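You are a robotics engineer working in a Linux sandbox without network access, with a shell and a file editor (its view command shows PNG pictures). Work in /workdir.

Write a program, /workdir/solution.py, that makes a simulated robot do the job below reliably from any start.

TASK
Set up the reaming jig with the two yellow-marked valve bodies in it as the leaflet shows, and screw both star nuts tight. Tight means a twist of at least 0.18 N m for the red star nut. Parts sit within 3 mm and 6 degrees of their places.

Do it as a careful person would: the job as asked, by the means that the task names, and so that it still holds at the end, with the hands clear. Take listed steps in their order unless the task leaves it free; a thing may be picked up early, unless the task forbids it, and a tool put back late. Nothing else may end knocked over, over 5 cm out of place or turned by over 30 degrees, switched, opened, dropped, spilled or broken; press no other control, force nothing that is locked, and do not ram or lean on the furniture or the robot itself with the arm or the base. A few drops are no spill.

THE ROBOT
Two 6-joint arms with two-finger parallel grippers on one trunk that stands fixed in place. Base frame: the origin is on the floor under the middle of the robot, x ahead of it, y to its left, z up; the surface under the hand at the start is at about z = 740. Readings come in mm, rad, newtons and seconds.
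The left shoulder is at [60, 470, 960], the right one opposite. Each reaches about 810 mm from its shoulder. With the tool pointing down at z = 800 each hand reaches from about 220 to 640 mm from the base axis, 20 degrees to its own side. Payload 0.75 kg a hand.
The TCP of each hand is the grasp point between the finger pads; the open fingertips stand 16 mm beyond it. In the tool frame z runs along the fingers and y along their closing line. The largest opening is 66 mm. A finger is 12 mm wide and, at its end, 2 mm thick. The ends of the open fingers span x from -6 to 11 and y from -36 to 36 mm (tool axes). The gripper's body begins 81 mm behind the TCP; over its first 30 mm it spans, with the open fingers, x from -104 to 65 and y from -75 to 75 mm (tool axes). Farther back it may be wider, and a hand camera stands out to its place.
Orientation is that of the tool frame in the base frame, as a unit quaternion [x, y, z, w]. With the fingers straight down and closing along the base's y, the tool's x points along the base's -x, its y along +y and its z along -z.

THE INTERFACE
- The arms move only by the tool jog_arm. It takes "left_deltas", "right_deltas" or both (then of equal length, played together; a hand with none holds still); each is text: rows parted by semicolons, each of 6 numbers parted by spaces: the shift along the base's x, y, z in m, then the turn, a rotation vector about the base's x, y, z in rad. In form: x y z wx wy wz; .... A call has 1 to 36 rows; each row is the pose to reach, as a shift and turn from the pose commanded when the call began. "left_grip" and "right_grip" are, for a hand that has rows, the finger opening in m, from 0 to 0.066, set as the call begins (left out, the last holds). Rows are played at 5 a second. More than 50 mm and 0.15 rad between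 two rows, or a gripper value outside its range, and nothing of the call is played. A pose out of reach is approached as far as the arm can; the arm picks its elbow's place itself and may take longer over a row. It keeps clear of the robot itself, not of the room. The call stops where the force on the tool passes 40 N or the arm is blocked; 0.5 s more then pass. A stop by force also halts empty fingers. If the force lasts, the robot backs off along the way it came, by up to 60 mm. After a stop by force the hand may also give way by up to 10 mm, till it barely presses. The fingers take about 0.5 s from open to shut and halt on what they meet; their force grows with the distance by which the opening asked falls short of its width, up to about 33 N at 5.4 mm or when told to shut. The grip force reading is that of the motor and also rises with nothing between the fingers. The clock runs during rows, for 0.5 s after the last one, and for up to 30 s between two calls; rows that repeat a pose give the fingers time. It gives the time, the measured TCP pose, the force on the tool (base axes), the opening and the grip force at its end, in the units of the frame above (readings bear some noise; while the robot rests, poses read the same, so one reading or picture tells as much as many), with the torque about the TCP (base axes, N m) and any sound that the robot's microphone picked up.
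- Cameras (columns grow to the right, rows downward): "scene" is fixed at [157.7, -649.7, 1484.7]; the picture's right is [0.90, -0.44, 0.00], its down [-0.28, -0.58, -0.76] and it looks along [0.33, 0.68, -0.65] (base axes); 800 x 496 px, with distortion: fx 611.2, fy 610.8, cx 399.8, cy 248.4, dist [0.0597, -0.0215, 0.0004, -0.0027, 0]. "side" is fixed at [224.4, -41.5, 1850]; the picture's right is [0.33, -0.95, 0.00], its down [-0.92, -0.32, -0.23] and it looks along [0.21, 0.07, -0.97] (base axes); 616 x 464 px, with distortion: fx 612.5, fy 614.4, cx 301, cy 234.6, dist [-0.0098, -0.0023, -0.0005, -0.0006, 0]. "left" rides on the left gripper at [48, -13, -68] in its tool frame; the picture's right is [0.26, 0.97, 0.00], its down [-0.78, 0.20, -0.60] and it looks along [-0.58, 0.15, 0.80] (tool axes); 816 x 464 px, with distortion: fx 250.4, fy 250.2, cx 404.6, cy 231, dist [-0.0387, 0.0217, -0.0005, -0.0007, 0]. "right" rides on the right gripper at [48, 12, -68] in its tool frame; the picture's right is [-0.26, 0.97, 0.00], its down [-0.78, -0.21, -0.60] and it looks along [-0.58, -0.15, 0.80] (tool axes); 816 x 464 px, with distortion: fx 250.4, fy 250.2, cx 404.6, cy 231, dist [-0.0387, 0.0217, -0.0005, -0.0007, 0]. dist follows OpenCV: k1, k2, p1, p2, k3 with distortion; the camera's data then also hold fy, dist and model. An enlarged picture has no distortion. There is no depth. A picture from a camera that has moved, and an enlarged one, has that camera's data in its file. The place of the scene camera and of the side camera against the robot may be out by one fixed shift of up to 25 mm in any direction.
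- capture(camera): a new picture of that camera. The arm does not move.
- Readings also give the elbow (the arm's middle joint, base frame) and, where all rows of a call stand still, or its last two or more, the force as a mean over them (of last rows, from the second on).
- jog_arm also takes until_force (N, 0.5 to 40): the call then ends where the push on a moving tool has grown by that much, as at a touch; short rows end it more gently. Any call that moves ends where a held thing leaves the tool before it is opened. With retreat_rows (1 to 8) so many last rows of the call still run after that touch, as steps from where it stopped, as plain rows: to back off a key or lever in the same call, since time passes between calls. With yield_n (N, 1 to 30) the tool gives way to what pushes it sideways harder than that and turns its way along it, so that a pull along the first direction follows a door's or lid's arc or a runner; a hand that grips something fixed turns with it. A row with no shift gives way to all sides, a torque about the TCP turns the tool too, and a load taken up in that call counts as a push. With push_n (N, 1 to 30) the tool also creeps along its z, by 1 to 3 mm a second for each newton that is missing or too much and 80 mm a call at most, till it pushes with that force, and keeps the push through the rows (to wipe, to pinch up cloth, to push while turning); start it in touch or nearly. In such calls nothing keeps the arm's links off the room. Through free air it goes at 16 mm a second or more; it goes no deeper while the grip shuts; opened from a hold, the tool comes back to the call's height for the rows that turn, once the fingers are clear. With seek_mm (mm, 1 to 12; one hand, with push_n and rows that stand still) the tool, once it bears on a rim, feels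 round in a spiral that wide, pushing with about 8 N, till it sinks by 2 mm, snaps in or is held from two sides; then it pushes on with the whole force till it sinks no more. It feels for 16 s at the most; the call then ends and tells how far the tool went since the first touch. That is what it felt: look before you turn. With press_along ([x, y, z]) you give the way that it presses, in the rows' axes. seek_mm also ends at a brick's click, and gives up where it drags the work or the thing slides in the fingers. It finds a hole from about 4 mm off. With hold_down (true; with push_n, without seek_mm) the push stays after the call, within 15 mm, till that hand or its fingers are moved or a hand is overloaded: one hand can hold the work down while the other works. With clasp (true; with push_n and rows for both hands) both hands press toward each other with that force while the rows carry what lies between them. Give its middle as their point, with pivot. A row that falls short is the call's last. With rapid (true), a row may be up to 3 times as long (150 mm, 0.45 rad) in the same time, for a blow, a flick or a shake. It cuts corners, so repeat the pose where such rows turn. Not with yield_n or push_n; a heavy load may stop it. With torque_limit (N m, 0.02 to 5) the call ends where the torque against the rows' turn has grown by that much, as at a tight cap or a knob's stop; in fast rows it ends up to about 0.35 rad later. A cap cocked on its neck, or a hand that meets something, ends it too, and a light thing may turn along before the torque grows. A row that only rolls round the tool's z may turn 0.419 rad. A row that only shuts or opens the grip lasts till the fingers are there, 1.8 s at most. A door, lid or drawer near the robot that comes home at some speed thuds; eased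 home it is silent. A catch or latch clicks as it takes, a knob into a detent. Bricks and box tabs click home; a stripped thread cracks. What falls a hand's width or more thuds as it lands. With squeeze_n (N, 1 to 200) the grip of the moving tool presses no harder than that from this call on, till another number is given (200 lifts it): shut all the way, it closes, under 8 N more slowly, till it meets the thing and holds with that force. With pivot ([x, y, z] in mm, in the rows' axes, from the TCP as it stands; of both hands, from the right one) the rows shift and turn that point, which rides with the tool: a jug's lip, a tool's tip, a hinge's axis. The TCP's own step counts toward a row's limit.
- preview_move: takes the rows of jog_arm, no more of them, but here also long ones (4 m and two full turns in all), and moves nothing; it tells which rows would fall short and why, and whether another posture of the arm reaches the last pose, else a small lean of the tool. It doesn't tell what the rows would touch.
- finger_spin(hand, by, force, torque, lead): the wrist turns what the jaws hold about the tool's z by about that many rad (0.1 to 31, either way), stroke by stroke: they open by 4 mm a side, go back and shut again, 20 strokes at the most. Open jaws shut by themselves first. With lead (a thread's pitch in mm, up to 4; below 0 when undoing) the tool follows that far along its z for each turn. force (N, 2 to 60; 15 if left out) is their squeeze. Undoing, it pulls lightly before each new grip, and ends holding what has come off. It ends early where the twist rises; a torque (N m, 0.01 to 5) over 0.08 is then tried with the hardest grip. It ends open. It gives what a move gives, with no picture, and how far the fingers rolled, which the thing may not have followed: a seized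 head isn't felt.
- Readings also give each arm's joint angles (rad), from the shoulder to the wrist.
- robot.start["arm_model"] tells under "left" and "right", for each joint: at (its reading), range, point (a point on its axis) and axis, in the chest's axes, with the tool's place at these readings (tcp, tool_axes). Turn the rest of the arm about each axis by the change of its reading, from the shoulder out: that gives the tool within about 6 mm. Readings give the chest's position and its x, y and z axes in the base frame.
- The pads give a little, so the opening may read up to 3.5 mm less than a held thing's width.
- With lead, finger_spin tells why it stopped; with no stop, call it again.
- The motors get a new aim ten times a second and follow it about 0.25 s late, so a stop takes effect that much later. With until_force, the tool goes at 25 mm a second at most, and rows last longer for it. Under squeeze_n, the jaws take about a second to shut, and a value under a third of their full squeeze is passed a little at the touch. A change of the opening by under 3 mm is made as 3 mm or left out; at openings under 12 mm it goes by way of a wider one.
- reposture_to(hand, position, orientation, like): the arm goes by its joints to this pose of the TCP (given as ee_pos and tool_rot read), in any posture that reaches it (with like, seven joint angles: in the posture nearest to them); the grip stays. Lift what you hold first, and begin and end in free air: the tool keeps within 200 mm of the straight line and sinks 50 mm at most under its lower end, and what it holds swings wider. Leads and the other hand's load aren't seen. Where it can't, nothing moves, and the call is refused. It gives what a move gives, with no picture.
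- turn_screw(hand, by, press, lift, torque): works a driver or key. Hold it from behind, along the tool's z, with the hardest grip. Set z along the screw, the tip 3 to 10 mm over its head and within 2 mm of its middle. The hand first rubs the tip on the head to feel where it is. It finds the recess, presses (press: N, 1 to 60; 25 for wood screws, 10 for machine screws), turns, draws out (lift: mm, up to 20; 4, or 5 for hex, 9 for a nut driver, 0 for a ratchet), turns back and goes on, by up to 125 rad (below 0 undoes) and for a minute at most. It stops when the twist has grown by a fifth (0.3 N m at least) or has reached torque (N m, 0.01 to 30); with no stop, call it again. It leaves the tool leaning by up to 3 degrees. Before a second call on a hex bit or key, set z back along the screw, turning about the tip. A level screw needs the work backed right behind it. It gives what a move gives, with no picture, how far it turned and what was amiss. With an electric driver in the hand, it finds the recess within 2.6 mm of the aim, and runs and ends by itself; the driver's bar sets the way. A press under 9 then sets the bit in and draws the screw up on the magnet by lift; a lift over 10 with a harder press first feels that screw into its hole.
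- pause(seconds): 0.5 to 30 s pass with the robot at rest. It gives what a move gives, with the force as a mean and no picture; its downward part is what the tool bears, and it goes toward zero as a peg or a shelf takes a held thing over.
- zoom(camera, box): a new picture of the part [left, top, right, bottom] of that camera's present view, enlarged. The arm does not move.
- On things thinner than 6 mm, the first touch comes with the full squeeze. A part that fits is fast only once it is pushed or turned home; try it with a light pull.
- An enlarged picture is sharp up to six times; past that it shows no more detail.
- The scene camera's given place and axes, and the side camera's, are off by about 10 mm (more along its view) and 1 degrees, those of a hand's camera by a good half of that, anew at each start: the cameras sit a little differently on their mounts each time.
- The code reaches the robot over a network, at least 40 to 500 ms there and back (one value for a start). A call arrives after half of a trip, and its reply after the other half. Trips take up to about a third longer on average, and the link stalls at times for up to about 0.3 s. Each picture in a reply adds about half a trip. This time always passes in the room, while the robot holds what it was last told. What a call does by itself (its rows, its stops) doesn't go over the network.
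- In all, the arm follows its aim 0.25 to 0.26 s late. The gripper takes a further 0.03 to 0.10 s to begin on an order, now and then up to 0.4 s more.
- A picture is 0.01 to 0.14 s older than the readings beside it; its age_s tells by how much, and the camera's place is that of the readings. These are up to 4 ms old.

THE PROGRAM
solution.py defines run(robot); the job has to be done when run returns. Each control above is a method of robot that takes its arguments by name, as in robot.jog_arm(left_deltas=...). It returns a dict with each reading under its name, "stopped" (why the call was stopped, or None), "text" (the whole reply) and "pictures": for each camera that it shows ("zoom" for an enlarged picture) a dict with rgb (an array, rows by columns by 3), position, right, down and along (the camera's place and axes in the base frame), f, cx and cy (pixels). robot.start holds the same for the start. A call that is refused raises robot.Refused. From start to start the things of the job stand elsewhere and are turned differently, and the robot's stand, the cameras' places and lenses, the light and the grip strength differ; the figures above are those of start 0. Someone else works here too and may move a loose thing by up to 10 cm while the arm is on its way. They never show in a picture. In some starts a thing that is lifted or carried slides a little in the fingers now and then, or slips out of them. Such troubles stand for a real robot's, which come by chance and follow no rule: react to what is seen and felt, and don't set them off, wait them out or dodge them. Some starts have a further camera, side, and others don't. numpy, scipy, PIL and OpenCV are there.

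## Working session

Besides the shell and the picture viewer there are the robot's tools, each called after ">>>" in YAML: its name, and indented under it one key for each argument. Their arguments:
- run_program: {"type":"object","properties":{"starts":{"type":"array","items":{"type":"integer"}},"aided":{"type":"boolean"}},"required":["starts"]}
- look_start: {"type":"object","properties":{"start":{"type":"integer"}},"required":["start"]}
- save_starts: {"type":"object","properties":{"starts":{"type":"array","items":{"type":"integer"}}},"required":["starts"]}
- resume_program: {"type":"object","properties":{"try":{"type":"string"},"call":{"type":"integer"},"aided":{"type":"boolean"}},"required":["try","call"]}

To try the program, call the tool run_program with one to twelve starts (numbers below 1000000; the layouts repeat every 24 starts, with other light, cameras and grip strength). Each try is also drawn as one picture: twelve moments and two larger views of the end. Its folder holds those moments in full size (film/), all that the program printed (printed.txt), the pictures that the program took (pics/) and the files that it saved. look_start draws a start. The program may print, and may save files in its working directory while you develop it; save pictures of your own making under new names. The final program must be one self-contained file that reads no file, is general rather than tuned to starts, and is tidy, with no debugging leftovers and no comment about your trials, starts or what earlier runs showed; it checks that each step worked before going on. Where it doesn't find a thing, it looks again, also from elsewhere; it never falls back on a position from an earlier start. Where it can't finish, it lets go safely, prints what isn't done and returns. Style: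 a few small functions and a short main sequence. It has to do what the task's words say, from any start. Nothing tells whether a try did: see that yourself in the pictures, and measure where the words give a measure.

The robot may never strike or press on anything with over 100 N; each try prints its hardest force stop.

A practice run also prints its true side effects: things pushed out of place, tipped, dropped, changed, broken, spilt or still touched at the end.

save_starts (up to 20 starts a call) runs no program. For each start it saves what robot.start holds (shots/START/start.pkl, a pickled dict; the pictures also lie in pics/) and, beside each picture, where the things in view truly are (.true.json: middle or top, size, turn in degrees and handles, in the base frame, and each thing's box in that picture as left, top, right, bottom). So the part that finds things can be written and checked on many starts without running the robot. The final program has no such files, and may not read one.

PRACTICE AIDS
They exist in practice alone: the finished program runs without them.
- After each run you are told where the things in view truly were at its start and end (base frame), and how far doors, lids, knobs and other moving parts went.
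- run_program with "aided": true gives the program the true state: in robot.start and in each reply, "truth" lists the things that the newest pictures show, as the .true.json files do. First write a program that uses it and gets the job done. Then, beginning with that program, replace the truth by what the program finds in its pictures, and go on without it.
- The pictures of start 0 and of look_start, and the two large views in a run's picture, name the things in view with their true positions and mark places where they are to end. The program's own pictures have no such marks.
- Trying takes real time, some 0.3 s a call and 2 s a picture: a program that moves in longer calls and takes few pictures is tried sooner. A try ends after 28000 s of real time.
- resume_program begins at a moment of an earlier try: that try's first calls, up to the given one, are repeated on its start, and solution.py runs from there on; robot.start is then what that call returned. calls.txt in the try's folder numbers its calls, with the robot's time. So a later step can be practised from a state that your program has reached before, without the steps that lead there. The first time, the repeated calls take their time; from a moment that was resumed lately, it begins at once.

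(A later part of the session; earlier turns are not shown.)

```bash
cd /workdir; cat src/a_geo.py src/b_models.py src/c_arm.py
```

```text
"""Sets up the reaming jig with two valve bodies, as its leaflet shows. Units: mm, rad, N."""
import math
from collections import namedtuple
from contextlib import suppress
from functools import lru_cache
from itertools import product

import cv2
import numpy as np
from numpy.linalg import inv, norm
from scipy.optimize import least_squares
from scipy.spatial import ConvexHull
from scipy.spatial.transform import Rotation

from devlog import log, dev  #dev
PI, DEG = math.pi, math.pi / 180


class Trouble(Exception):
    """A step did not work."""


# ---------------------------------------------------------------- poses

def turn(x, y, z):
    """The rotation matrix of a rotation vector."""
    return cv2.Rodrigues(np.array([x, y, z], float))[0]


def pose(place=(0, 0, 0), axes=None):
    T = np.eye(4)
    T[:3, 3] = place
    if axes is not None:
        T[:3, :3] = axes
    return T


def flat(x, y, z=0., yaw=0.):
    return pose((x, y, z), turn(0, 0, yaw))


def spin(x, y, z):
    return pose(axes=turn(x, y, z))


def raised(T, height):
    return pose((0, 0, height)) @ T


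def twist(d):
    return pose(d[:3], turn(*d[3:]))


def untwist(T):
    return np.r_[T[:3, 3], Rotation.from_matrix(T[:3, :3]).as_rotvec()]


def adjoint(T):
    """Carries a small twist from the frame T into the frame that T is given in."""
    R = T[:3, :3]
    return np.block([[R, np.cross(T[:3, 3], R.T).T], [np.zeros((3, 3)), R]])


def apply(T, points):
    return np.asarray(points, float) @ T[:3, :3].T + T[:3, 3]


def unit(v):
    return v / np.maximum(norm(v, axis=-1, keepdims=True), 1e-9)


def spread(*sigmas):
    return np.diag(np.array(sigmas, float) ** 2)


def tilt(A, B):
    """The angle between the z axes of two poses."""
    return math.acos(min(1., max(-1., A[:3, 2] @ B[:3, 2])))


# ---------------------------------------------------------------- shapes

def ring(r, z, n=20, at=(0, 0)):
    a = np.arange(n) * 2 * PI / n
    return np.c_[at[0] + r * np.cos(a), at[1] + r * np.sin(a), np.full(n, float(z))]


def rectangle(w, d, z, at=(0, 0)):
    return np.array([[at[0] + a * w / 2, at[1] + b * d / 2, z] for a, b in ((-1, -1), (1, -1), (1, 1), (-1, 1))], float)


class Shape:
    """A thing as convex solids, with the edges that a camera sees on it."""

    def __init__(self):
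        self.points, self.ways = np.zeros((0, 3)), np.zeros((0, 3))
        self.barrels, self.corners, self.faces = [], [], []

    def line(self, a, b, step=1.5):
        a, b = np.array(a, float), np.array(b, float)
        n = max(1, round(norm(b - a) / step))
        self.points = np.r_[self.points, a + np.outer((np.arange(n) + .5) / n, b - a)]
        self.ways = np.r_[self.ways, np.tile(unit(b - a), (n, 1))]
        return self

    def loop(self, corners, step=1.5):
        for a, b in zip(corners, np.roll(corners, -1, 0)):
            self.line(a, b, step)
        return self

    def circle(self, r, z, T=np.eye(4)):
        return self.loop(apply(T, ring(r, z, 36)), 9)

    def solid(self, *corners):
        corners = np.concatenate(corners)
        self.corners.append(corners)
        self.faces.append(np.unique(ConvexHull(corners).equations.round(5), axis=0))
        return self

    def prism(self, base, rise, step=1.5, solid=True):
        top = base + rise
        self.loop(base, step).loop(top, step)
        for a, b in zip(base, top):
            self.line(a, b, step)
        return self.solid(base, top) if solid else self

    def barrel(self, r, z0, z1, T=np.eye(4), rims=(0, 1), r1=None):
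        r1 = r if r1 is None else r1
        for k in rims:
            self.circle((r, r1)[k], (z0, z1)[k], T)
        self.barrels.append((T, r, r1, z0, z1))
        return self.solid(apply(T, ring(r, z0)), apply(T, ring(r1, z1)))

    def add(self, other, T):
        self.points, self.ways = np.r_[self.points, apply(T, other.points)], np.r_[self.ways, other.ways @ T[:3, :3].T]
        self.barrels += [(T @ barrel[0], *barrel[1:]) for barrel in other.barrels]
        for corners in other.corners:
            self.solid(apply(T, corners))
        return self

    def edges(self, eye):
        """Points on the edges and on the barrels' outlines as seen from the eye, with their directions."""
        points, ways = [self.points], [self.ways]
        for T, r0, r1, z0, z1 in self.barrels:
            x, y, z = apply(inv(T), eye)
            ratio = (r0 + (r1 - r0) * (z - z0) / (z1 - z0)) / max(math.hypot(x, y), 1e-6)
            n = int((z1 - z0) / 1.5 + .25)
            for side in (-1, 1) if abs(ratio) < 1 and n else ():
                a = math.atan2(y, x) + side * math.acos(ratio)
                A, B = apply(T, [[r * math.cos(a), r * math.sin(a), h] for r, h in ((r0, z0), (r1, z1))])
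                points.append(A + np.outer((np.arange(n) + .5) / n, B - A))
                ways.append(np.tile(unit(B - A), (n, 1)))
        return np.concatenate(points), np.concatenate(ways)

    def hides(self, eye, points, margin):
        """Which of the points lie behind the solids, grown by the margin."""
        hidden = np.zeros(len(points), bool)
        for faces in self.faces:
            slope = (points - eye) @ faces[:, :3].T
            t = -(faces[:, :3] @ eye + faces[:, 3] - margin) / np.where(np.abs(slope) < 1e-9, 1e-9, slope)
            hidden |= np.where(slope < 0, t, 0).max(1).clip(0) < np.where(slope >= 0, t, 1).min(1).clip(None, 1)
        return hidden

    def distance(self, points, least=25.):
        """How far the nearest of the points stays outside the solids, if that is less than the given length."""
        for corners, faces in zip(self.corners, self.faces):
            near = points
            for k in (2, 0, 1):
                near = near[(near[:, k] > corners[:, k].min() - least) & (near[:, k] < corners[:, k].max() + least)]
            least = (faces[:, :3] @ near.T + faces[:, 3:]).max(0).min(initial=least)
        return least

    @lru_cache
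    def skin(self):
        """Points all over the surface, about 3 mm apart."""
        points = []
        for corners in self.corners:
            for a, b, c in corners[ConvexHull(corners).simplices]:
                n = int(max(norm(a - b), norm(b - c), norm(a - c)) / 2.5) + 1
                i, j = np.triu_indices(n + 1)
                points.append(a + np.outer(i / n, b - a) + np.outer(1 - j / n, c - a))
        points = np.concatenate(points)
        return points[np.unique((points / 3).round(), axis=0, return_index=True)[1]]


# ---------------------------------------------------------------- pictures

class View:
    """A picture with its lens. Points and poses are in the camera's frame."""

    def __init__(self, picture):
        self.rgb = picture['rgb']
        self.size = np.array(self.rgb.shape[1::-1])
        self.focal = np.array([picture['f'], picture.get('fy', picture['f'])])
        self.centre = np.array([picture['cx'], picture['cy']])
        self.dist = np.array(picture.get('dist', np.zeros(5)), float)
        axes = Rotation.from_matrix(np.c_[picture['right'], picture['down'], picture['along']])
        self.told = pose(picture['position'], axes.as_matrix())
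        self.tones = cv2.GaussianBlur(np.sqrt(self.rgb.astype(np.float32) + 8) * 16, (0, 0), .6)

    def pixels(self, points):
        z = np.maximum(points[..., 2], 1.)
        x, y = points[..., 0] / z, points[..., 1] / z
        k1, k2, p1, p2, _ = self.dist
        r = np.minimum(x * x + y * y, 5.)
        g = 1 + k1 * r + k2 * r * r
        bent = [x * g + 2 * p1 * x * y + p2 * (r + 2 * x * x), y * g + p1 * (r + 2 * y * y) + 2 * p2 * x * y]
        return np.stack(bent, -1) * self.focal + self.centre

    def ray(self, pixel):
        lens = np.r_[np.c_[np.diag(self.focal), self.centre], [[0, 0, 1]]]
        xy = cv2.undistortPointsIter(np.array([[pixel]], float), lens, self.dist, None, None, (3, 40, 1e-7))
        return np.r_[xy[0, 0], 1.]

    def inside(self, uv, margin=2):
        return ((uv > margin) & (uv < self.size - 1 - margin)).all(-1)

    def outline(self, shape, T, grow=0):
        """The pixels that a shape covers."""
        mask = np.zeros(self.rgb.shape[:2], np.uint8)
        for corners in shape.corners:
            points = apply(T, corners)
            ahead, behind = points[points[:, 2] > 8][:, None], points[points[:, 2] <= 8]
            if len(ahead) and len(behind):
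                cuts = ahead + (behind - ahead) * ((8 - ahead[..., 2:]) / (behind[:, 2:] - ahead[..., 2:]))
                points = np.r_[ahead[:, 0], cuts.reshape(-1, 3)]
            if len(ahead):
                hull = cv2.convexHull((self.pixels(points).clip(-4000, 4000) * 8).astype(np.int32))
                cv2.fillConvexPoly(mask, hull, 1, shift=3)
        return (cv2.dilate(mask, np.ones((2 * grow + 1,) * 2, np.uint8)) if grow else mask) > 0

    def visible(self, shape, T, others):
        """The edge points of a shape that neither it nor the others hide."""
        eye = inv(T)[:3, 3]
        points, ways = shape.edges(eye)
        seen = apply(T, points)
        ok = (seen[:, 2] > 10) & self.inside(self.pixels(seen))
        ok[ok] = ~shape.hides(eye, points[ok], -.25)
        for other, place in others:
            back = inv(place)
            ok[ok] = ~other.hides(back[:3, 3], apply(back, seen[ok]), .8)
        return points[ok], ways[ok]

    def scan(self, T, points, ways, reach, image):
        """Steps in the image across each edge point: their offsets and strengths, and how a twist moves the point."""
        seen = apply(T, points)
        uv = self.pixels(seen)
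        along = self.pixels(apply(T, points + .2 * ways)) - uv
        weight = np.minimum(norm(along, axis=1) * 4, 1)
        along = unit(along)
        across = np.c_[-along[:, 1], along[:, 0]]
        slide = np.stack([((self.pixels(seen + .1 * T[:3, k]) - uv) * across).sum(1) * 10 for k in range(3)], 1)
        steps = np.arange(-reach - 1, reach + 1.01, .5)
        grid = uv[:, None] + steps[:, None] * across[:, None]
        profile = sum(cv2.remap(image, (grid + k * along[:, None]).astype(np.float32), None, cv2.INTER_LINEAR,
                                borderMode=cv2.BORDER_REPLICATE) for k in (-1, 0, 1)) / 3
        slope = np.sqrt((np.atleast_3d(profile[:, 2:] - profile[:, :-2]) ** 2).mean(2))
        a, b, c = slope[:, :-2], slope[:, 1:-1], slope[:, 2:]
        peak = (b > a) & (b >= c)
        offset = steps[2:-2] + .25 * (a - c) / np.minimum(a - 2 * b + c, -1e-6) * peak
        return np.c_[slide, np.cross(points, slide)], offset, b * peak, weight

    def fit(self, shape, T, prior, reaches, others=(), image=None, start=None, faint=4.):
        """Draws a shape's edges onto the picture's. Gives the pose, the share of edges found and the covariance."""
        guess, trust = T, inv(prior)
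        T = T if start is None else start
        for reach in reaches:
            points, ways = self.visible(shape, T, others)
            if len(points) < 10:
                return T, 0., prior
            J, offset, step, weight = self.scan(T, points, ways, reach, self.tones if image is None else image)
            merit = step ** 2 / (step ** 2 + (2.5 * faint) ** 2) * (step > .6 * faint)
            merit *= np.sqrt(step / np.maximum(step.max(1, keepdims=True), 1e-6))
            moved, d = untwist(inv(guess) @ T), np.zeros(6)
            for width in np.repeat(np.geomspace(max(reach / 2, .7), max(reach / 6, .6), 5), 2):
                match = merit * np.exp(-.5 * ((offset - (J @ d)[:, None]) / width) ** 2)
                total = match.sum(1) + 1e-9
                weighted = J.T * (weight * total / (total + .15) / (2 * width) ** 2)
                H = weighted @ J + trust
                d = np.linalg.solve(H, weighted @ ((match * offset).sum(1) / total) - trust @ moved)
            T = T @ twist(d)
        return T, float(weight @ (total > .15) / weight.sum()), inv(H)
from a_geo import *  #dev


# ---------------------------------------------------------------- the hand and the things

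TABLE, PLATE = 740., 20.
POCKET_DEPTH, VALVE_FOOT, STUD_TOP, THREAD, PITCH = 7., 13., 99., 6.9, 1.25
BRIDGE_FOOT = VALVE_FOOT + 51
BRIDGE_TOP = BRIDGE_FOOT + 12
POCKETS = [flat(x, y, 0, yaw) for x, y, yaw in
           [(x, 10, PI / 2) for x in (-77, -23, 23, 77)] + [(x, -17, 0) for x in (-50, 50)]]
TIP, PAD_X = 16., 3.4


def block(x0, x1, y0, y1, z0, z1):
    return np.array(list(product((x0, x1), (y0, y1), (z0, z1))), float)


@lru_cache
def finger_shape(gap):
    """The fingers in the tool frame, with the edges that the hand's camera sees."""
    hand = Shape()
    for k in (-1, 1):
        def finger(*points):
            return np.array([(x, k * (gap / 2 + y), z) for x, y, z in points])
        front, back = finger((8.5, .8, 16.8), (16.9, 18.9, -25)), finger((-1.6, 0, 16.8), (-24, 6.2, -45))
        for a, b in (front, back, finger((7.5, 0, 16.8), (-.6, 0, 16.8))):
            hand.line(a + .04 * (b - a), b - .04 * (b - a), .8)
        waist = finger((19, 5, -36), (19, 23, -36), (-21, 5, -36), (-21, 23, -36))
        hand.solid(finger((8.5, 0, 16.8), (8.5, .8, 16.8), (-1.6, 0, 16.8), (-1.6, .8, 16.8)), waist)
        hand.solid(waist, finger(*product((-28, 30), (6, 28), (-52, -60))), finger(*product((-22, 22), (6, 29), (-77,))))
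    return hand


@lru_cache
def palm_shape(side):
    """The gripper's body and camera in the tool frame."""
    hand = Shape().solid(block(-22, 22, -77, 77, -101, -76), block(-38, 33, -25, 25, -101, -76))
    hand.solid(block(30, 66, -12 - 13 * side, 12 - 13 * side, -96, -72))
    hand.solid(block(-116, -100, -26, 26, -122, -98), block(-75, -30, -26, 26, -138, -116))
    return hand.solid(block(-40, 35, -35, 35, -235, -101))


def jig_shape():
    jig = Shape().prism(rectangle(300, 100, -PLATE), [0, 0, PLATE], 3)
    for pocket in POCKETS:
        jig.loop(apply(pocket, rectangle(33.6, 17.6, 0)), 2)
    for k in (-1, 1):
        jig.circle(7.5, 0, flat(132 * k, 10)).barrel(7, 0, 4, flat(102 * k, 10))
        jig.barrel(4, 4, STUD_TOP - 1, flat(102 * k, 10), rims=()).circle(3.3, STUD_TOP, flat(102 * k, 10))
        for y in (-39, 39):
            jig.prism(apply(flat(138 * k, y, 0, PI / 2), ring(5.4, 0, 6)), [0, 0, 3], 2)
    return jig


def vee_shape():
    face = np.array([(x, -7, z) for x, z in ((0, 0), (15, 0), (15, 26), (11, 26), (0, 15))], float)
    vee = Shape().prism(np.r_[face[1:], face[3:0:-1] * [-1, 1, 1]], [0, 14, 0], solid=False)
    return vee.solid(face, face * [1, -1, 1]).solid(face * [-1, 1, 1], face * [-1, -1, 1])


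def pillar_shape():
    pillar = Shape().barrel(6, -14, 0, rims=()).barrel(10, 0, 5.3).barrel(6, 5.3, 73, rims=(1,))
    return pillar.barrel(6, 73, 77, rims=(1,), r1=3.8)


def rack_shape():
    return Shape().prism(rectangle(100, 44, 0), [0, 0, 18], 3)


def valve_shape():
    valve = Shape().barrel(13.6, 38, 49.3, rims=()).barrel(13.6, 49.3, 51, rims=(1,), r1=12.2).circle(10.2, 51)
    valve.prism(ring(15.5, 28.2, 6)[:, [1, 0, 2]], [0, 0, 7.3]).solid(ring(12, 2), ring(12, 38))
    for yaw in (0, PI, -PI / 2):
        T = flat(0, 0, 12, yaw) @ spin(0, PI / 2, 0)
        valve.barrel(10.4, 12, 23, T, rims=()).barrel(11.2, 24, 36.2, T, rims=())
        valve.barrel(11.2, 36.2, 38, T, rims=(1,), r1=9.4).circle(7.3, 38, T)
    return valve


def bridge_shape():
    bridge = Shape().prism(rectangle(292, 40, 0), [0, 0, 12], 2)
    for k, (x, r) in product((-1, 1), ((132, 7.4), (102, 5.8), (50, 11.2))):
        bridge.circle(r, 12, flat(k * x, 0))
    return bridge


def bush_shape():
    return Shape().barrel(10, 0, 11, rims=(0,)).barrel(15, 11, 22.5).circle(8.8, 23).circle(7.4, 22.9)


def washer_shape():
    return Shape().barrel(12, 0, 7.8).circle(5.3, 8)


def nut_shape():
    star = ring(1, 0, 56) * (16.45 + 1.5 * np.cos(np.arange(56) * PI / 4))[:, None]
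    nut = Shape().barrel(9.2, 0, 8.8, rims=(0,)).loop(star + [0, 0, 8.8], 9).loop(star + [0, 0, 18.1], 9)
    return nut.solid(ring(16.4, 8.8), ring(16.4, 18.1), ring(14, 19.8)).circle(8.8, 20).circle(5.3, 20)


class Kind:
    """A sort of thing. Its frame has the origin under its middle as it stands in the jig.

    turns: how many yaws are as good as each other; period: the yaw after which it looks the same;
    holds: (yaw of the closing line, width, height of the fingertips); entry: the way from first touch to its seat;
    tipped: turns that lay it on its other faces.
    """

    def __init__(self, name, shape, colour, period, turns=1, holds=(), seats=(), entry=0., weight=0., tipped=()):
        self.name, self.shape, self.colour, self.period, self.turns = name, shape, colour, period, turns
        self.holds, self.seats, self.entry, self.weight = holds, seats, entry, weight
        self.choice = 2 * PI / turns if turns < 24 else 0
        self.corners = np.concatenate(shape.corners)
        self.middle = (self.corners.min(0) + self.corners.max(0)) / 2
        self.radius = norm(self.corners - self.middle, axis=1).max()
        self.rests = [raised(R, -apply(R, self.corners)[:, 2].min()) for R in (np.eye(4), *tipped)]

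    def turned(self, place, like, period=None):
        """Of the poses that look the same as this one, the nearest to another."""
        R, period = place[:3, :3].T @ like[:3, :3], self.period if period is None else period
        yaw = math.atan2(R[1, 0] - R[0, 1], R[0, 0] + R[1, 1])
        return place @ spin(0, 0, round(yaw / period) * period if period else yaw)


def pair(x, z):
    return [flat(-x, 10, z), flat(x, 10, z)]


JIG = Kind('jig', jig_shape(), 'steel', 2 * PI)
RACK = Kind('rack', rack_shape(), 'steel', PI)
RACK_HOLES = [flat(-25, 0, 18), flat(25, 0, 18)]
FULL_RACK = Kind('full rack', rack_shape().add(pillar_shape(), RACK_HOLES[0]).add(pillar_shape(), RACK_HOLES[1]), 'steel', PI)
VEE = Kind('vee block', vee_shape(), 'black', PI, 2, [(PI / 2, 30, 15), (0, 14, 11.5)],
           [raised(pocket, -POCKET_DEPTH) for pocket in POCKETS], POCKET_DEPTH, .7)
PILLAR = Kind('guide pillar', pillar_shape(), 'steel', 0, 24, [(0, 12, 30), (0, 12, 54)], pair(132, 0), 14, .8)
VALVE = Kind('valve body', valve_shape(), 'brass', 2 * PI, 1, [(k * PI / 12, 27, 37.5) for k in range(24)],
             pair(50, VALVE_FOOT), 8, 2.)
BRIDGE = Kind('bridge plate', bridge_shape(), 'blue', PI, 2, [(0, 40, 2)], [flat(0, 10, BRIDGE_FOOT)],
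              STUD_TOP - BRIDGE_FOOT, 3.4)
BUSH = Kind('guide bush', bush_shape(), 'steel', 0, 24, [(0, 30, 13)], pair(50, BRIDGE_TOP - 11), 11, .5)
WASHER = Kind('washer', washer_shape(), 'brass', 0, 24, [(0, 24, 2)], pair(102, BRIDGE_TOP), STUD_TOP - BRIDGE_TOP, .3)
NUT = Kind('star nut', nut_shape(), 'red', 0, 24, [(0, 35, 8.5)], pair(102, BRIDGE_TOP + 8 + THREAD), 8, .3)
STEPS = [VEE, PILLAR, VALVE, BRIDGE, BUSH, WASHER, NUT]


class Thing:
    """A thing at its place.

    doubt: how poorly it was seen; seat: its seat in the jig once it is built in; sunk: how far it is screwed down.
    """

    def __init__(self, kind, place, doubt=0.):
        self.kind, self.place, self.doubt, self.seat, self.sunk = kind, place, doubt, None, 0.

    @property
    def middle(self):
        return apply(self.place, self.kind.middle)

    def overlaps(self, other):
        return any(a.kind.shape.distance(apply(inv(a.place), [b.middle])) < 8 for a, b in ((self, other), (other, self)))
from b_models import *  #dev


# ---------------------------------------------------------------- the arms

SIDES = {'left': 1, 'right': -1}
DOWN = pose(axes=np.diag([-1., 1, -1]))
UPPER_ARM, FOREARM, HAND, CROOK = math.hypot(60, 300), 300., 200., math.atan2(60, 300)
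LOWEST, HIGHEST = np.array([-1.6, -1.5, .55, -2.6, .3, -2.95]), np.array([1.6, 1.15, 2.9, 2.6, 2.1, 2.95])
SAG = np.array([0, 2.8, 1.8, 9, 9, 9]) / 1000
STICK, STICK_LOADED = np.array([2.8, 4, 7, 3, 4.4, 3]) / 1000, np.array([0, 1.45, 0, 0, 0, 0]) / 1000
TRUNK = 185.
LEAST_MOVE = np.array([.8, 1, 1.5, 2, 2, 2]) / 1000


def links(side, q):
    """The frames of the six joints and of the tool."""
    steps = [((60, 470 * side, 960), (0, 0, -side * q[0])), ((0, 0, 0), (0, q[1], 0)),
             ((60, 0, 300), (0, q[2] - PI / 2, 0)), ((FOREARM, 0, 0), (-side * q[3], 0, 0)),
             ((0, 0, 0), (0, q[4], 0)), ((0, 0, 0), (-side * q[5], 0, 0)), ((HAND, 0, 0), (0, PI / 2, 0))]
    frames = [np.eye(4)]
    for place, rotation in steps:
        frames.append(frames[-1] @ pose(place, turn(*rotation)))
    return frames[1:]


def joints_for(side, T):
    """The elbow-up joint angles for a tool pose; out of reach, the arm points at it."""
    x, y, z = T[:3, 3] - HAND * T[:3, 2] - (60, 470 * side, 960)
    bend = math.acos(min(.98, (x * x + y * y + z * z - UPPER_ARM ** 2 - FOREARM ** 2) / (2 * UPPER_ARM * FOREARM)))
    rise = math.atan2(z, math.hypot(x, y)) + math.atan2(FOREARM * math.sin(bend), UPPER_ARM + FOREARM * math.cos(bend))
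    q = [-side * math.atan2(y, x), PI / 2 - CROOK - rise, bend + CROOK]
    M = (turn(0, 0, -side * q[0]) @ turn(0, bend - rise, 0)).T @ T[:3, :3]
    return np.array(q + [-side * math.atan2(M[1, 2], -M[2, 2]), math.acos(min(1., max(-1., M[0, 2]))),
                         -side * math.atan2(M[0, 1], -M[0, 0])])


def joint_twists(side, frames):
    """How each joint moves the tool, as twists in the base frame."""
    axes = [-side * frames[0][:3, 2], frames[1][:3, 1], frames[2][:3, 1],
            -side * frames[3][:3, 0], frames[4][:3, 1], -side * frames[5][:3, 0]]
    return np.c_[np.cross([F[:3, 3] for F in frames[:6]], axes), axes].T


def tool_pose(place, yaw=0., lean=0.):
    """Fingers down, leaning away from the camera's side; at yaw 0 the camera is on the robot's side."""
    return flat(*place, yaw) @ spin(0, -lean, 0) @ DOWN


class Arm:
    """One arm, steered by its joint readings against sag and friction, and calibrated by its camera."""

    def __init__(self, robot, name):
        self.robot, self.name, self.side = robot, name, SIDES[name]
        self.read(robot.start)
        self.aim, self.edge, self.bias, self.slack = None, np.zeros(6), np.zeros(6), np.zeros(6)
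        self.opening, self.held, self.grasp, self.partner, self.adrift = 66., None, None, None, True
        self.mount = inv(links(self.side, self.q)[-1]) @ View(robot.start['pictures'][name]).told
        self.errors = np.zeros(15)
        self.doubt = spread(.03, .015, .015, .05, .03, .03, 15, 15, .5, .5, .3, 1.5, .004, .004, .004)
        self.parking = tool_pose((290, 480 * self.side, 1020))

    def read(self, reply):
        angles = np.delete(reply[self.name + '_joint angles'], 2)

        def misfit(q):
            frames = links(self.side, q)
            return np.r_[(q - angles) / .0003, (frames[-1][:3, 3] - reply[self.name + '_ee_pos']) / .04,
                         (frames[2][:3, 3] - reply[self.name + '_elbow']) / .06]
        self.q = least_squares(misfit, angles, method='lm', max_nfev=21).x
        self.gap, self.reply = reply[self.name + '_finger_gap'], reply

    def tool(self, q=None):
        """Where the fingers truly are at these joint readings."""
        q = self.q if q is None else q
        return pose(self.errors[6:9]) @ links(self.side, q + self.errors[:6])[-1] @ twist(self.errors[9:])

    def solve(self, T):
        return joints_for(self.side, pose(-self.errors[6:9]) @ T @ inv(twist(self.errors[9:]))) - self.errors[:6]

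    def allows(self, q, spare=0.):
        return bool((q > LOWEST - spare).all() and (q < HIGHEST + spare).all())

    def off_trunk(self, tool):
        """Whether the hand and the wrist keep off the robot's trunk."""
        points = apply(tool, np.concatenate(palm_shape(self.side).corners))
        return norm(points[:, :2], axis=1).min() > TRUNK

    def uncertainty(self, q, frame):
        """How the calibration errors move the hand, as twists in a frame, and the covariance of that."""
        frames = links(self.side, q + self.errors[:6])
        hand = adjoint(inv(frame) @ self.tool(q))
        J = np.c_[adjoint(inv(frame)) @ np.c_[joint_twists(self.side, frames), np.eye(6, 3)], hand]
        return J, J @ self.doubt @ J.T + hand @ spread(.6, .6, .6, .003, .003, .003) @ hand.T

    def learn(self, J, prior, shift, posterior):
        """Takes in that the hand was seen off its reckoned pose by a twist."""
        gain = self.doubt @ J.T @ inv(prior)
        self.errors = self.errors + gain @ shift
        self.doubt = self.doubt - gain @ (prior - posterior) @ gain.T

    def give(self, q):
        """How far each joint sags under its load, and half the width of its friction band."""
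        frames = links(self.side, q)
        at = [F[:3, 3] for F in frames]
        weights = [(1, (at[1] + at[2]) / 2, 7.8), (2, (at[2] + at[3]) / 2, 7.4),
                   (5, apply(frames[6], (-12, 0, -120)), 8.3), (5, at[6], self.held.kind.weight if self.held else 0)]
        twists = joint_twists(self.side, frames)
        torque = sum(-w / 1000 * (twists[2] + twists[3] * p[1] - twists[4] * p[0]) * (np.arange(6) <= last)
                     for last, p, w in weights)
        return SAG * torque, STICK + STICK_LOADED * np.abs(torque) + self.slack

    def order(self, control, **arguments):
        try:
            self.read(getattr(self.robot, control)(**arguments))
        except self.robot.Refused as refusal:
            self.aim, self.adrift = self.q - self.give(self.q)[0], True
            raise Trouble(f'the robot refused: {refusal}') from None

    def play(self, aims, opening=None, **options):
        """Sends joint aims as rows. After a stop, the pose commanded to either arm is only roughly known."""
        if opening is not None:
            self.opening = opening
            options[self.name + '_grip'] = opening / 1000
        for first in range(0, len(aims), 36):
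            start, rows = links(self.side, self.aim)[-1], []
            for self.aim in aims[first:first + 36]:
                T = links(self.side, self.aim)[-1]
                row = np.r_[(T[:3, 3] - start[:3, 3]) / 1000, untwist(T @ inv(start))[3:]]
                rows.append(' '.join(f'{value:.6f}' for value in row))
            self.order('jog_arm', **{self.name + '_deltas': '; '.join(rows)}, **options)
            if self.reply['stopped'] or 'out of reach' in self.reply['text']:
                self.aim, self.edge, self.adrift, self.partner.adrift = self.q.copy(), np.zeros(6), True, True
                raise Trouble(self.reply['stopped'] or 'the arm fell short')

    def pace(self, a, b, step):
        """Joint angles from a to b, in rows that the robot takes."""
        n = 1
        while True:
            path = [a + (b - a) * k / n for k in range(n + 1)]
            poses = [links(self.side, q)[-1] for q in path]
            moves = np.array([untwist(inv(A) @ B) for A, B in zip(poses, poses[1:])])
            need = max(norm(moves[:, :3], axis=1).max() / step, norm(moves[:, 3:], axis=1).max() / .135)
            if need <= 1:
                return path[1:]
            n = math.ceil(n * need)

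    def follow(self, path, step=40., opening=None, hold=1, touching=False, **options):
        """Goes through joint readings, each joint leading by its friction and sag."""
        last, aims, moved = self.q, [self.aim], np.zeros(6, bool)
        for q in path:
            sag, stick = self.give(q)
            moves = np.abs(q - last) > LEAST_MOVE
            self.edge, moved = np.where(moves, np.sign(q - last), self.edge), moved | moves
            self.bias = self.bias * math.exp(-(norm(q - last) / .35) ** 2)
            aims += self.pace(aims[-1], np.where(moved, q - sag + self.edge * stick + self.bias, aims[0]), step)
            last = np.where(moves, q, last)
        self.play(aims[1:] + aims[-1:] * hold, opening, **options)
        if not touching:
            short = moved * np.clip(path[-1] - self.q, -.012, .012)
            self.bias = self.bias + .4 * short
            self.slack = np.clip(self.slack + .08 * self.edge * short * (not self.adrift), -.002, .008)

    def repose(self, q):
        """Goes to joint angles through free air, and so comes to know the commanded pose."""
        T = links(self.side, q)[-1]
        self.order('reposture_to', hand=self.name, position=T[:3, 3].tolist(), like=np.insert(q, 2, 0).tolist(),
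                   orientation=Rotation.from_matrix(T[:3, :3]).as_quat().tolist())
        self.aim, self.edge, self.bias, self.adrift = q, np.zeros(6), np.zeros(6), False

    def miss(self, T, point=(PAD_X, 0, TIP)):
        """How far a point of the hand is from where the tool pose T would have it."""
        return apply(T, point) - apply(self.tool(), point)

    def slide(self, T, step=12., **options):
        """Goes straight to a tool pose."""
        now = self.tool()
        n = int(norm(T[:3, 3] - now[:3, 3]) / 25) + 1
        move = untwist(inv(now) @ T)
        path = [self.solve(now @ twist(move * k / n)) for k in range(1, n + 1)]
        if not all(self.allows(q, .14) for q in path):
            raise Trouble('out of reach')
        self.follow(path, step, **options)

    def settle(self, T, across=.7, upright=1.5, point=(PAD_X, 0, TIP), tries=6):
        """Corrects until a point of the hand is at its place."""
        for _ in range(tries):
            miss = self.miss(T, point)
            if norm(miss[:2]) < across and abs(miss[2]) < upright and norm(untwist(inv(T) @ self.tool())[3:]) < .012:
                return
            self.slide(T)
            log('   settle', self.miss(T, point))  #dev

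    def grip(self, opening):
        self.play([self.aim] * 4, opening)

    def look(self):
        """A picture by the hand's camera, with the joint readings and the hand as it shows in it."""
        view = View(self.robot.capture(camera=self.name)['pictures'][self.name])
        view.arm, view.q, view.hand = self, self.q, finger_shape(round(self.gap, 1))
        return view
```

```bash
cd /workdir; cat src/d_see.py src/f_plan.py src/g_bench.py
```

```text
from c_arm import *  #dev


# ---------------------------------------------------------------- finding things

def colours(view):
    """Sorts the pixels by how they differ from the green mat."""
    tone = np.log(cv2.GaussianBlur(view.rgb.astype(np.float32), (0, 0), .7) + 10)
    hue = np.dstack([tone[..., 0] - tone[..., 1], tone[..., 2] - tone[..., 1], tone[..., 1]])
    green = (hue[..., 0] < -.15) & (hue[..., 1] < .03) & (view.rgb[..., 1] > 45)
    red, blue, light = np.moveaxis(hue - (np.median(hue[green], 0) if green.any() else (-.28, -.12, 4.9)), 2, 0)
    masks = {'mat': (np.hypot(red, blue) < .09) & (light > -.8), 'blue': (blue > .28) & (red < 0),
             'red': (red > .55) & (blue > -.08), 'brass': (blue < -.06) & (red > .1)}
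    grey = ~np.any(list(masks.values()), 0)
    masks.update(black=grey & (light < -.4), steel=grey & (light > -.65))
    return masks


def camera(view):
    return view.arm.tool(view.q) @ view.arm.mount


def in_view(view, things):
    """The hand and the things as shapes with their poses before the camera."""
    back = inv(camera(view))
    return [(view.hand, inv(view.arm.mount))] + [(thing.kind.shape, back @ thing.place) for thing in things]


def covered(view, shapes, grow):
    mask = np.any([view.outline(shape, T) for shape, T in shapes], 0).astype(np.uint8)
    return cv2.dilate(mask, np.ones((2 * grow + 1,) * 2, np.uint8)) > 0


def find_mount(views):
    """Where the camera sits on the hand, from the outlines of the fingers."""
    prior = spread(6, 6, 6, .012, .012, .012)
    told, fits = inv(views[0].arm.mount), []
    for view, x, y in product(views[:2], (-6, 0, 6), (-6, 0, 6)):
        fits.append(view.fit(view.hand, told, prior, (20, 8, 4), image=view.tones[..., 1].clip(0, 150), start=told @ flat(x, y)))
    start = max(fits, key=lambda fit: fit[1])[0]
    fits = [view.fit(view.hand, told, prior, (4, 2), start=start) for view in views]
    good = [untwist(inv(start) @ T) for T, share, _ in fits if share > .7]
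    if not good:
        raise Trouble('the fingers do not show in the picture')
    return inv(start @ twist(np.median(good, 0)))


def blobs(mask, hidden, neck=3):
    """The separate patches of a mask, with their holes filled."""
    mask = cv2.morphologyEx((mask & ~hidden).astype(np.uint8), cv2.MORPH_CLOSE, np.ones((3, 3), np.uint8))
    mask = cv2.morphologyEx(mask, cv2.MORPH_OPEN, np.ones((neck, neck), np.uint8))
    for contour in cv2.findContours(mask, cv2.RETR_EXTERNAL, cv2.CHAIN_APPROX_SIMPLE)[0]:
        if cv2.contourArea(contour) > 40:
            yield (cv2.drawContours(np.zeros_like(mask), [contour], 0, 1, -1) > 0) & ~hidden


def centre_of(mask):
    m = cv2.moments(mask.view(np.uint8), True)
    return np.array([m['m10'], m['m01']]) / max(m['m00'], 1)


def match(view, kind, rest, blob, hidden):
    """Lays a thing on the table so that its outline covers a patch. Gives how well it does, and the pose."""
    eye, area = camera(view), np.count_nonzero(blob)
    back, middle = inv(eye), apply(rest, kind.middle)

    def on_table(mask):
        ray = eye[:3, :3] @ view.ray(centre_of(mask))
        return eye[:3, 3] + ray * (TABLE + middle[2] - eye[2, 3]) / min(ray[2], -.05)

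    def trial(x, y, yaw):
        place = flat(x, y, TABLE, yaw) @ flat(*-middle[:2]) @ rest
        mask = view.outline(kind.shape, back @ place) & ~hidden
        both = np.count_nonzero(mask & blob)
        return both / (area + np.count_nonzero(mask) - both), place, mask, np.array([x, y, yaw])

    def centred(yaw):
        tried = trial(*target[:2], yaw)
        return trial(*(2 * target - on_table(tried[2]))[:2], yaw) if tried[0] > .1 else tried

    target = on_table(blob)
    size = area * (apply(back, target)[2] / view.focal[0] / kind.radius) ** 2
    if not .25 < size < 5 or norm(target[:2] - eye[:2, 3]) > 2.2 * (eye[2, 3] - TABLE):
        return 0., None
    period = kind.period if rest[2, 2] > .99 else 2 * PI
    best = max(map(centred, np.arange(0, period + 1e-6, PI / 9)), key=lambda tried: tried[0])
    steps = np.diag([kind.radius / 12, kind.radius / 12, .15 * (period > 0)])
    for step in (steps, steps, steps / 2, steps / 2, steps / 4, steps / 8) if best[0] > .4 else ():
        for move in (*step, *-step):
            best = max(best, trial(*best[3] + move), key=lambda tried: tried[0]) if move.any() else best
    whole = np.count_nonzero(view.outline(kind.shape, back @ best[1]))
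    shown = view.inside(view.pixels(apply(back @ best[1], kind.corners))).mean()
    return best[0] * (shown * np.count_nonzero(best[2]) > .55 * whole), best[1]


def fit_thing(view, kind, T, prior, reaches, others, start=None):
    """Fits a thing's edges, a star nut's with its lobes in several positions. Gives the share found and the pose."""
    fits = []
    for R in [spin(0, 0, k * PI / 14) for k in range(4 if kind is NUT else 1)]:
        turned = adjoint(R.T) @ prior @ adjoint(R.T).T + spread(0, 0, 0, 0, 0, .1 * (kind is NUT))
        fit, share, _ = view.fit(kind.shape, T @ R, turned, reaches, others, start=None if start is None else start @ R)
        fits.append((share, kind.turned(fit, T)))
    return max(fits, key=lambda fit: fit[0])


def refine(view, kind, place, others, slack=3., sink=2., lean=.008):
    """Fits a standing thing's edges. Gives its pose and the share of edges found."""
    eye = camera(view)
    T = inv(eye) @ place
    level = adjoint(inv(place) @ pose(apply(place, kind.middle)))
    prior = level @ spread(slack, slack, sink, lean, lean, slack / 20 if kind.period or place[2, 2] < .9 else 1e-4) @ level.T
    reach = min(12, max(3, slack * view.focal[0] / norm(T[:3, 3])))
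    share, T = fit_thing(view, kind, T, prior, (reach, max(reach / 2, 2), 2), others)
    return eye @ T, share


def sightings(view, masks, kinds, known):
    """The things of these kinds that lie on the mat in a picture, apart from the known ones."""
    others, found = in_view(view, known), []
    hidden, back = covered(view, others, 3), inv(camera(view))
    for colour in ('blue', 'red', 'brass', 'black', 'steel'):
        for blob in blobs(masks[colour], hidden):
            fits = [(*match(view, kind, rest, blob, hidden), kind) for kind in kinds if kind.colour == colour
                    for rest in kind.rests]
            overlap, place, kind = max(fits, key=lambda fit: fit[0], default=(0, None, None))
            if overlap < .62:
                continue
            place, share = refine(view, kind, place, others)
            around = view.outline(kind.shape, back @ place, 6) & ~view.outline(kind.shape, back @ place, 2)
            free = np.count_nonzero(around & ~hidden) / (np.count_nonzero(around) + 1)
            if share > .45 and free > (.85 if kind is WASHER else .3) and masks['mat'][around & ~hidden].mean() > .6:
                found.append(Thing(kind, place, norm(apply(back, place[:3, 3])) / overlap ** 2 / free))
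                hidden = hidden | view.outline(kind.shape, back @ place, 1)
    for rack in [thing for thing in found if thing.kind is FULL_RACK]:
        rack.kind = RACK
        for hole in RACK_HOLES:
            place, share = refine(view, PILLAR, rack.place @ hole, others, 1.5, 1.)
            found += [Thing(PILLAR, place, rack.doubt)] * (share > .45)
    return found


def calibrate(view, jig, shape, others, reaches=(8, 4, 2), start=None):
    """Fits the jig's edges and teaches the arm by them. Gives the jig's pose as the hand reckons it, or None."""
    arm = view.arm
    J, prior = arm.uncertainty(view.q, jig)
    expected = inv(camera(view)) @ jig
    T, share, posterior = view.fit(shape, expected, prior, reaches, others, start=start)
    shift = -untwist(inv(expected) @ T)
    log('   cal', share, shift[:3], np.degrees(shift[3:]), shift @ inv(prior) @ shift) if share else 0  #dev
    if share < .5 or shift @ inv(prior) @ shift > 60:
        return None
    arm.learn(J, prior, shift, posterior)
    return camera(view) @ T


def find_jig(views):
    """The picture that shows the jig best and the jig's pose before that camera, or None."""
    fits = []
    for view in views:
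        hand = in_view(view, [])
        hidden = covered(view, hand, 3)
        for blob in blobs(colours(view)['steel'], hidden, 9):
            overlap, place = match(view, JIG, JIG.rests[0], blob, hidden)
            for yaw in (0, PI) if overlap > .6 else ():
                T = inv(camera(view)) @ place @ flat(0, 0, 0, yaw)
                T, share, _ = view.fit(JIG.shape, T, spread(10, 10, 10, .04, .04, .04), (12, 8, 4, 2), hand)
                fits.append((share * overlap ** .5, view, T))
    score, view, T = max(fits, key=lambda fit: fit[0], default=(0, None, None))
    log('  jig score', score)  #dev
    return (view, T) if score > .55 else None
from d_see import *  #dev


# ---------------------------------------------------------------- choosing grasps and ways

LEANS = np.radians([0, 8, -8, 16, -16, 23, -23, 30, -30, 37, -37, 45, -45, 55, -55, 67, -67, 80, -80])
PAD = np.array([PAD_X, 0, TIP - 3])
Way = namedtuple('Way', 'cost arm width take put')


@lru_cache
def grasps(kind):
    """The ways to hold a thing: the tool's pose in the thing's frame, and the width there."""
    found = []
    for (yaw, width, height), lean in product(kind.holds, LEANS):
        pad = (0, 0, height + 3 * math.cos(lean) + 5 * abs(math.sin(lean)))
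        found.append((tool_pose(pad, yaw, lean) @ pose(-PAD), width))
    return found


def room(arm, tool, gap, points, ceiling=25.):
    """How far the hand stays from the table and from the points."""
    fingers, palm, back = finger_shape(round(gap)), palm_shape(arm.side), inv(tool)
    tips = apply(tool, fingers.corners[0])[:, 2].min()
    lowest = apply(tool, np.concatenate(palm.corners + fingers.corners[1::2]))[:, 2].min()
    points = points[points[:, 2] > min(tips - 1, lowest - ceiling)]
    inside = apply(back, points)
    return min(fingers.distance(inside[points[:, 2] > tips - 1], ceiling), palm.distance(inside, ceiling + 4) - 4,
               lowest - TABLE - 4, ceiling if tips > TABLE - 4 else -1)


def strain(arm, tool, rise):
    """How awkward it is for the arm to work at a tool pose and straight above it."""
    cost = (tilt(tool, DOWN) / (45 * DEG)) ** 2
    sight = unit(tool[:3, :3] @ (PAD - arm.mount[:3, 3]))
    cost += (max(0., sight[2] + .75) / .35) ** 2
    ends = [arm.solve(raised(tool, height)) for height in (0, rise)]
    if not all(map(arm.allows, ends)) or np.abs(ends[0] - ends[1]).max() > .6 or not arm.off_trunk(tool @ pose((0, 0, -20))):
        return np.inf
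    margin = np.minimum(np.min(ends, 0) - LOWEST, HIGHEST - np.max(ends, 0))
    return cost + (np.maximum(1 - margin / .35, 0) ** 2).sum() * 1.5 + (ends[0][5] / 4) ** 2


class Station:
    """A place where a thing is taken or put down, with the cost of each grasp there."""

    def __init__(self, kind, place, points, rise, play, seat=None):
        self.kind, self.place, self.rise, self.play, self.seat = kind, place, rise, play, seat
        self.points = points[norm(points[:, :2] - place[:2, 3], axis=1) < 280]
        self.own = apply(place, kind.shape.skin())

    @lru_cache(4096)
    def reachable(self, arm, index):
        turns = self.kind.turns
        tools = [self.place @ spin(0, 0, 2 * PI * k / turns) @ grasps(self.kind)[index][0] for k in range(turns)]
        costs = [strain(arm, tool, self.rise) if abs(tool[2, 1]) < .3 and tool[2, 2] < 0 else np.inf for tool in tools]
        return [(costs[k], tools[k]) for k in np.argsort(costs) if costs[k] < np.inf]

    def bound(self, arm, index):
        return min([cost for cost, _ in self.reachable(arm, index)], default=np.inf)

    @lru_cache(4096)
    def best(self, arm, index):
        """The lowest cost of a grasp here, and its tool pose."""
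        best, gap = (np.inf, None), grasps(self.kind)[index][1] + self.play
        for cost, tool in self.reachable(arm, index):
            if cost < best[0] and palm_shape(arm.side).distance(apply(inv(tool), self.own)) > 5:
                space = min(room(arm, raised(tool, height), gap, self.points, 12) for height in (0, self.rise / 2))
                cost += (6 / (space + .5)) ** 2 - .23 if space > .5 else np.inf
                best = min(best, (cost, tool), key=lambda c: c[0])
        return best

    @lru_cache(4096)
    def least(self, arms):
        """The cost of the best of all grasps here."""
        way = best_carry(arms, self, self)
        return way.cost / 2 if way else np.inf


def best_carry(arms, source, target, limit=np.inf):
    """The cheapest way from one station to another, or None."""
    choices = [(source.bound(arm, k) + target.bound(arm, k), arm, k)
               for arm in arms for k in range(len(grasps(source.kind))) if source.bound(arm, k) < limit]
    best = None
    for bound, arm, k in sorted(choices, key=lambda choice: choice[0]):
        if bound < limit and source.bound(arm, k) + target.best(arm, k)[0] < limit:
            (taking, take), (putting, put) = source.best(arm, k), target.best(arm, k)
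            if taking + putting < limit:
                best, limit = Way(taking + putting, arm, grasps(source.kind)[k][1], take, put), taking + putting
    return best
from f_plan import *  #dev


# ---------------------------------------------------------------- the bench

SURVEY = [(290, 420, 1040, -15, -5), (470, 400, 1040, -15, 3), (540, 300, 1050, -15, 12), (500, 130, 1040, -15, 15),
          (470, 170, 1010, -75, 8), (380, 120, 1030, -20, 0), (290, 100, 1030, -15, -5)]
SURVEY_CHANGES = [(0, 0), (40, -25), (-30, 20)]
LOOSE = [FULL_RACK, VEE, VALVE, BRIDGE, BUSH, WASHER, NUT]


class Bench:
    """The two arms, and what they have seen of the table."""

    def __init__(self, robot):
        self.arms = tuple(Arm(robot, name) for name in SIDES)
        self.arms[0].partner, self.arms[1].partner = self.arms[::-1]
        self.jig, self.things, self.last = None, [], np.array([450., 0, TABLE])
        self.cells = np.stack(np.meshgrid(np.arange(200., 1000, 10), np.arange(-850., 850, 10), [TABLE], indexing='ij'), -1)[:, :, 0]
        self.bare, self.taken = np.zeros((2, *self.cells.shape[:2]))

    def loose(self, kind=None):
        return [thing for thing in self.things if thing.seat is None and kind in (None, thing.kind)]

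    def built(self, kind=None):
        return [thing for thing in self.things if thing.seat is not None and kind in (None, thing.kind)]

    def carried(self, view):
        return [Thing(view.arm.held.kind, view.arm.tool(view.q) @ view.arm.grasp)] if view.arm.held else []

    def others(self, view, *things):
        """What may hide these things in a picture."""
        return in_view(view, [t for t in (self.jig, *self.things, *self.carried(view)) if t not in things])

    def walls(self):
        """Points round whatever large things stand behind the jig."""
        blocked = (self.taken > 0) & (self.bare == 0) & (self.cells[..., 0] > self.jig.place[0, 3] + 50)
        blocked = cv2.morphologyEx(blocked.astype(np.uint8), cv2.MORPH_OPEN, np.ones((5, 5), np.uint8))
        rim = self.cells[blocked > cv2.erode(blocked, np.ones((5, 5), np.uint8))]
        return np.concatenate([rim + (0, 0, height) for height in range(0, 231, 10)])

    def points(self, without=None):
        """Points on all that the hand must keep off."""
        things = [thing for thing in (self.jig, *self.things) if thing is not without]
        return np.concatenate([self.walls()] + [apply(thing.place, thing.kind.shape.skin()) for thing in things])

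    def note(self, view):
        """Brings the loose things and the bare mat up to date with a picture."""
        masks, back = colours(view), inv(camera(view))
        known = [self.jig, *self.built(), *self.carried(view)]
        hidden = covered(view, in_view(view, known), 3)
        for thing in self.loose():
            whole = view.outline(thing.kind.shape, back @ thing.place)
            shown = whole & ~hidden
            if shown.sum() > max(40, .6 * whole.sum()) and view.inside(view.pixels(apply(back, thing.middle)), 8):
                if masks['mat'][shown].mean() > .85:
                    log('  gone', thing.kind.name, thing.place)  #dev
                    self.things.remove(thing)
                elif masks[thing.kind.colour][shown].mean() > .7 and thing.doubt < 1.3 * norm(apply(back, thing.middle)):
                    known += [thing] * (thing.kind not in (RACK, PILLAR))
        for new in sightings(view, masks, LOOSE, known):
            self.enter(new)
        hidden = covered(view, in_view(view, [self.jig, *self.things, *self.carried(view)]), 4)
        seen = apply(back, self.cells)
        uv = view.pixels(seen)
        ok = view.inside(uv) & (norm(seen, axis=2) < 2.2 * np.minimum(seen[..., 2], camera(view)[2, 3] - TABLE))
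        u, v = (uv * ok[..., None]).round().astype(int).transpose(2, 0, 1)
        self.bare += ok & ~hidden[v, u] & (cv2.erode(masks['mat'].view(np.uint8), np.ones((3, 3), np.uint8)) > 0)[v, u]
        self.taken += ok & ~hidden[v, u] & ~masks['mat'][v, u]

    def enter(self, new):
        """Takes a sighting into the list of things, unless a better one holds its place."""
        offset = apply(inv(self.jig.place), new.middle)
        if abs(offset[0]) > 600 or abs(offset[1]) > 380:
            return
        rivals = [thing for thing in self.loose() if thing.overlaps(new) and {thing.kind, new.kind} != {RACK, PILLAR}]
        if any(thing.doubt < new.doubt for thing in rivals):
            return
        same = next((thing for thing in rivals if thing.kind is new.kind), None)
        self.things = [thing for thing in self.things if thing is same or thing not in rivals]
        if same:
            same.place, same.doubt = new.kind.turned(new.place, same.place), new.doubt
        else:
            log('  new', new.kind.name, new.place, new.doubt, [t.kind.name for t in rivals])  #dev
            self.things.append(new)

    def align(self, view, reaches=(8, 4, 2)):
        """Calibrates an arm on the jig with the pillars and the bridge that are in it."""
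        firm, shape = self.built(PILLAR) + self.built(BRIDGE), Shape().add(JIG.shape, np.eye(4))
        for thing in firm:
            shape.add(thing.kind.shape, thing.seat)
        return calibrate(view, self.jig.place, shape, self.others(view, self.jig, *firm), reaches)

    def look(self, arm):
        """Takes a picture and learns from it. view.jig is the jig as the hand now reckons it, if it shows."""
        view = arm.look()
        view.jig = self.align(view)
        self.note(view)
        return view

    def clear(self, arm, q, points, gap):
        """Whether the hand and its load can travel at these joint angles."""
        tool = raised(arm.tool(q), -15)
        near = points[norm(points[:, :2] - tool[:2, 3], axis=1) < 260]
        if arm.held:
            kind, place = arm.held.kind, tool @ arm.grasp
            if apply(place, kind.corners)[:, 2].min() < TABLE or kind.shape.distance(apply(inv(place), near), 10) < 8:
                return False
        return room(arm, tool, gap, near, 10) > 8 and arm.off_trunk(tool)

    def travel(self, arm, goal, opening=None):
        """Takes a hand up, over everything and down to a tool pose; the other hand makes way first."""
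        if norm(arm.partner.tool()[:3, 3] - arm.partner.parking[:3, 3]) > 60:
            self.travel_alone(arm.partner, arm.partner.parking)
        self.travel_alone(arm, goal, opening)

    def travel_alone(self, arm, goal, opening=None):
        start, points, gap = arm.tool(), self.points(), max(arm.gap, opening or 0)

        def column(T, level):
            heights = np.linspace(0, max(0, level - T[2, 3]), math.ceil(max(0, level - T[2, 3]) / 30) + 1)
            return [np.clip(arm.solve(raised(T, height)), LOWEST - .15, HIGHEST) for height in heights]

        for level in np.arange(min(start[2, 3], goal[2, 3]), 1100, 20):
            up, down = column(start, level), column(goal, level)[::-1]
            across = arm.pace(up[-1], down[0], 20)
            if all(self.clear(arm, q, points, gap) for q in [up[-1]] + across[::-1]):
                break
        else:
            raise Trouble('no free way')
        if len(up) > 1 and (opening is not None or arm.adrift):
            arm.follow(up[1:], 30)
            up = up[-1:]
        if arm.adrift:
            arm.repose(arm.q - arm.give(arm.q)[0])
        arm.follow(up[1:] + down[:1], opening=opening, touching=True)
        arm.follow(down[1:] or down, 25, hold=2)

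    def calibrate(self, arm):
        """Looks the table over from high up until the jig shows, and calibrates the arm on it."""
        views = []
        for shift, swing in SURVEY_CHANGES:
            for x, y, z, yaw, lean in SURVEY:
                tool = tool_pose((x + shift, y * arm.side, z), (yaw + swing) * DEG * arm.side, lean * DEG)
                arm.follow([np.clip(arm.solve(tool), LOWEST - .15, HIGHEST)], hold=2)
                views.append(arm.look())
            arm.follow([arm.solve(arm.parking)])
            arm.mount = find_mount(views)
            found = find_jig(views)
            if found:
                break
        else:
            raise Trouble('the jig was not found')
        best, T = found
        if self.jig is None:
            seen = camera(best) @ T
            self.jig = Thing(JIG, flat(*seen[:2, 3], TABLE + PLATE, math.atan2(seen[1, 0], seen[0, 0])))
            log('jig', self.jig.place)  #dev
        calibrate(best, self.jig.place, JIG.shape, in_view(best, []), (4, 2), T)
        for view in sorted(views, key=lambda view: norm(view.q - best.q))[1:]:
            self.align(view, (16, 8, 4, 2))
        log(arm.name, np.degrees(arm.errors[:6]), arm.errors[6:12])  #dev
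        return views

    def survey(self):
        for arm in self.arms:
            arm.repose(arm.solve(raised(arm.parking, 30)))
        for view in [view for arm in self.arms for view in self.calibrate(arm)]:
            self.note(view)

    def look_at(self, spot, swing=0., height=230.):
        """Looks down on a spot of the table with the nearer hand, turned by an angle from its outward direction."""
        arm = self.arms[int(spot[1] < 0)]
        outward = math.atan2(spot[1] - 470 * arm.side, spot[0] - 60) + swing
        tool = flat(*spot[:2], TABLE + height, outward) @ tool_pose((-.3 * height, 0, 0), 0, 5 * DEG)
        self.travel(arm, arm.tool(np.clip(arm.solve(tool), LOWEST, HIGHEST)), 66.)
        dev.snap(self.look(arm), self, 'search')  #dev
        return  #dev
        self.look(arm)

    def search(self, kind, near):
        """Looks for missing things of a kind, first near a spot and then all over the table."""
        jig = self.jig.place[:3, 3]
        spots = [(near, 0, 200), (near, .8, 230), (near, -.8, 230), (near + (-90, 0, 0), 0, 260)]
        spots += [(jig + (x, y, 0), swing, 280) for swing in (0, .6, -.6) for y in np.array([330, 110, -110, -330]) * (np.sign(near[1]) or 1)
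                  for x in (-150, 90)]
        for spot, swing, height in spots:
            if len(self.loose(kind) + self.built(kind)) >= len(kind.seats):
                return
            try:
                self.look_at(np.maximum(spot, (330, -700, 0)), swing, height)
            except Trouble as trouble:
                log('NOTE', trouble)  #dev
                continue
```

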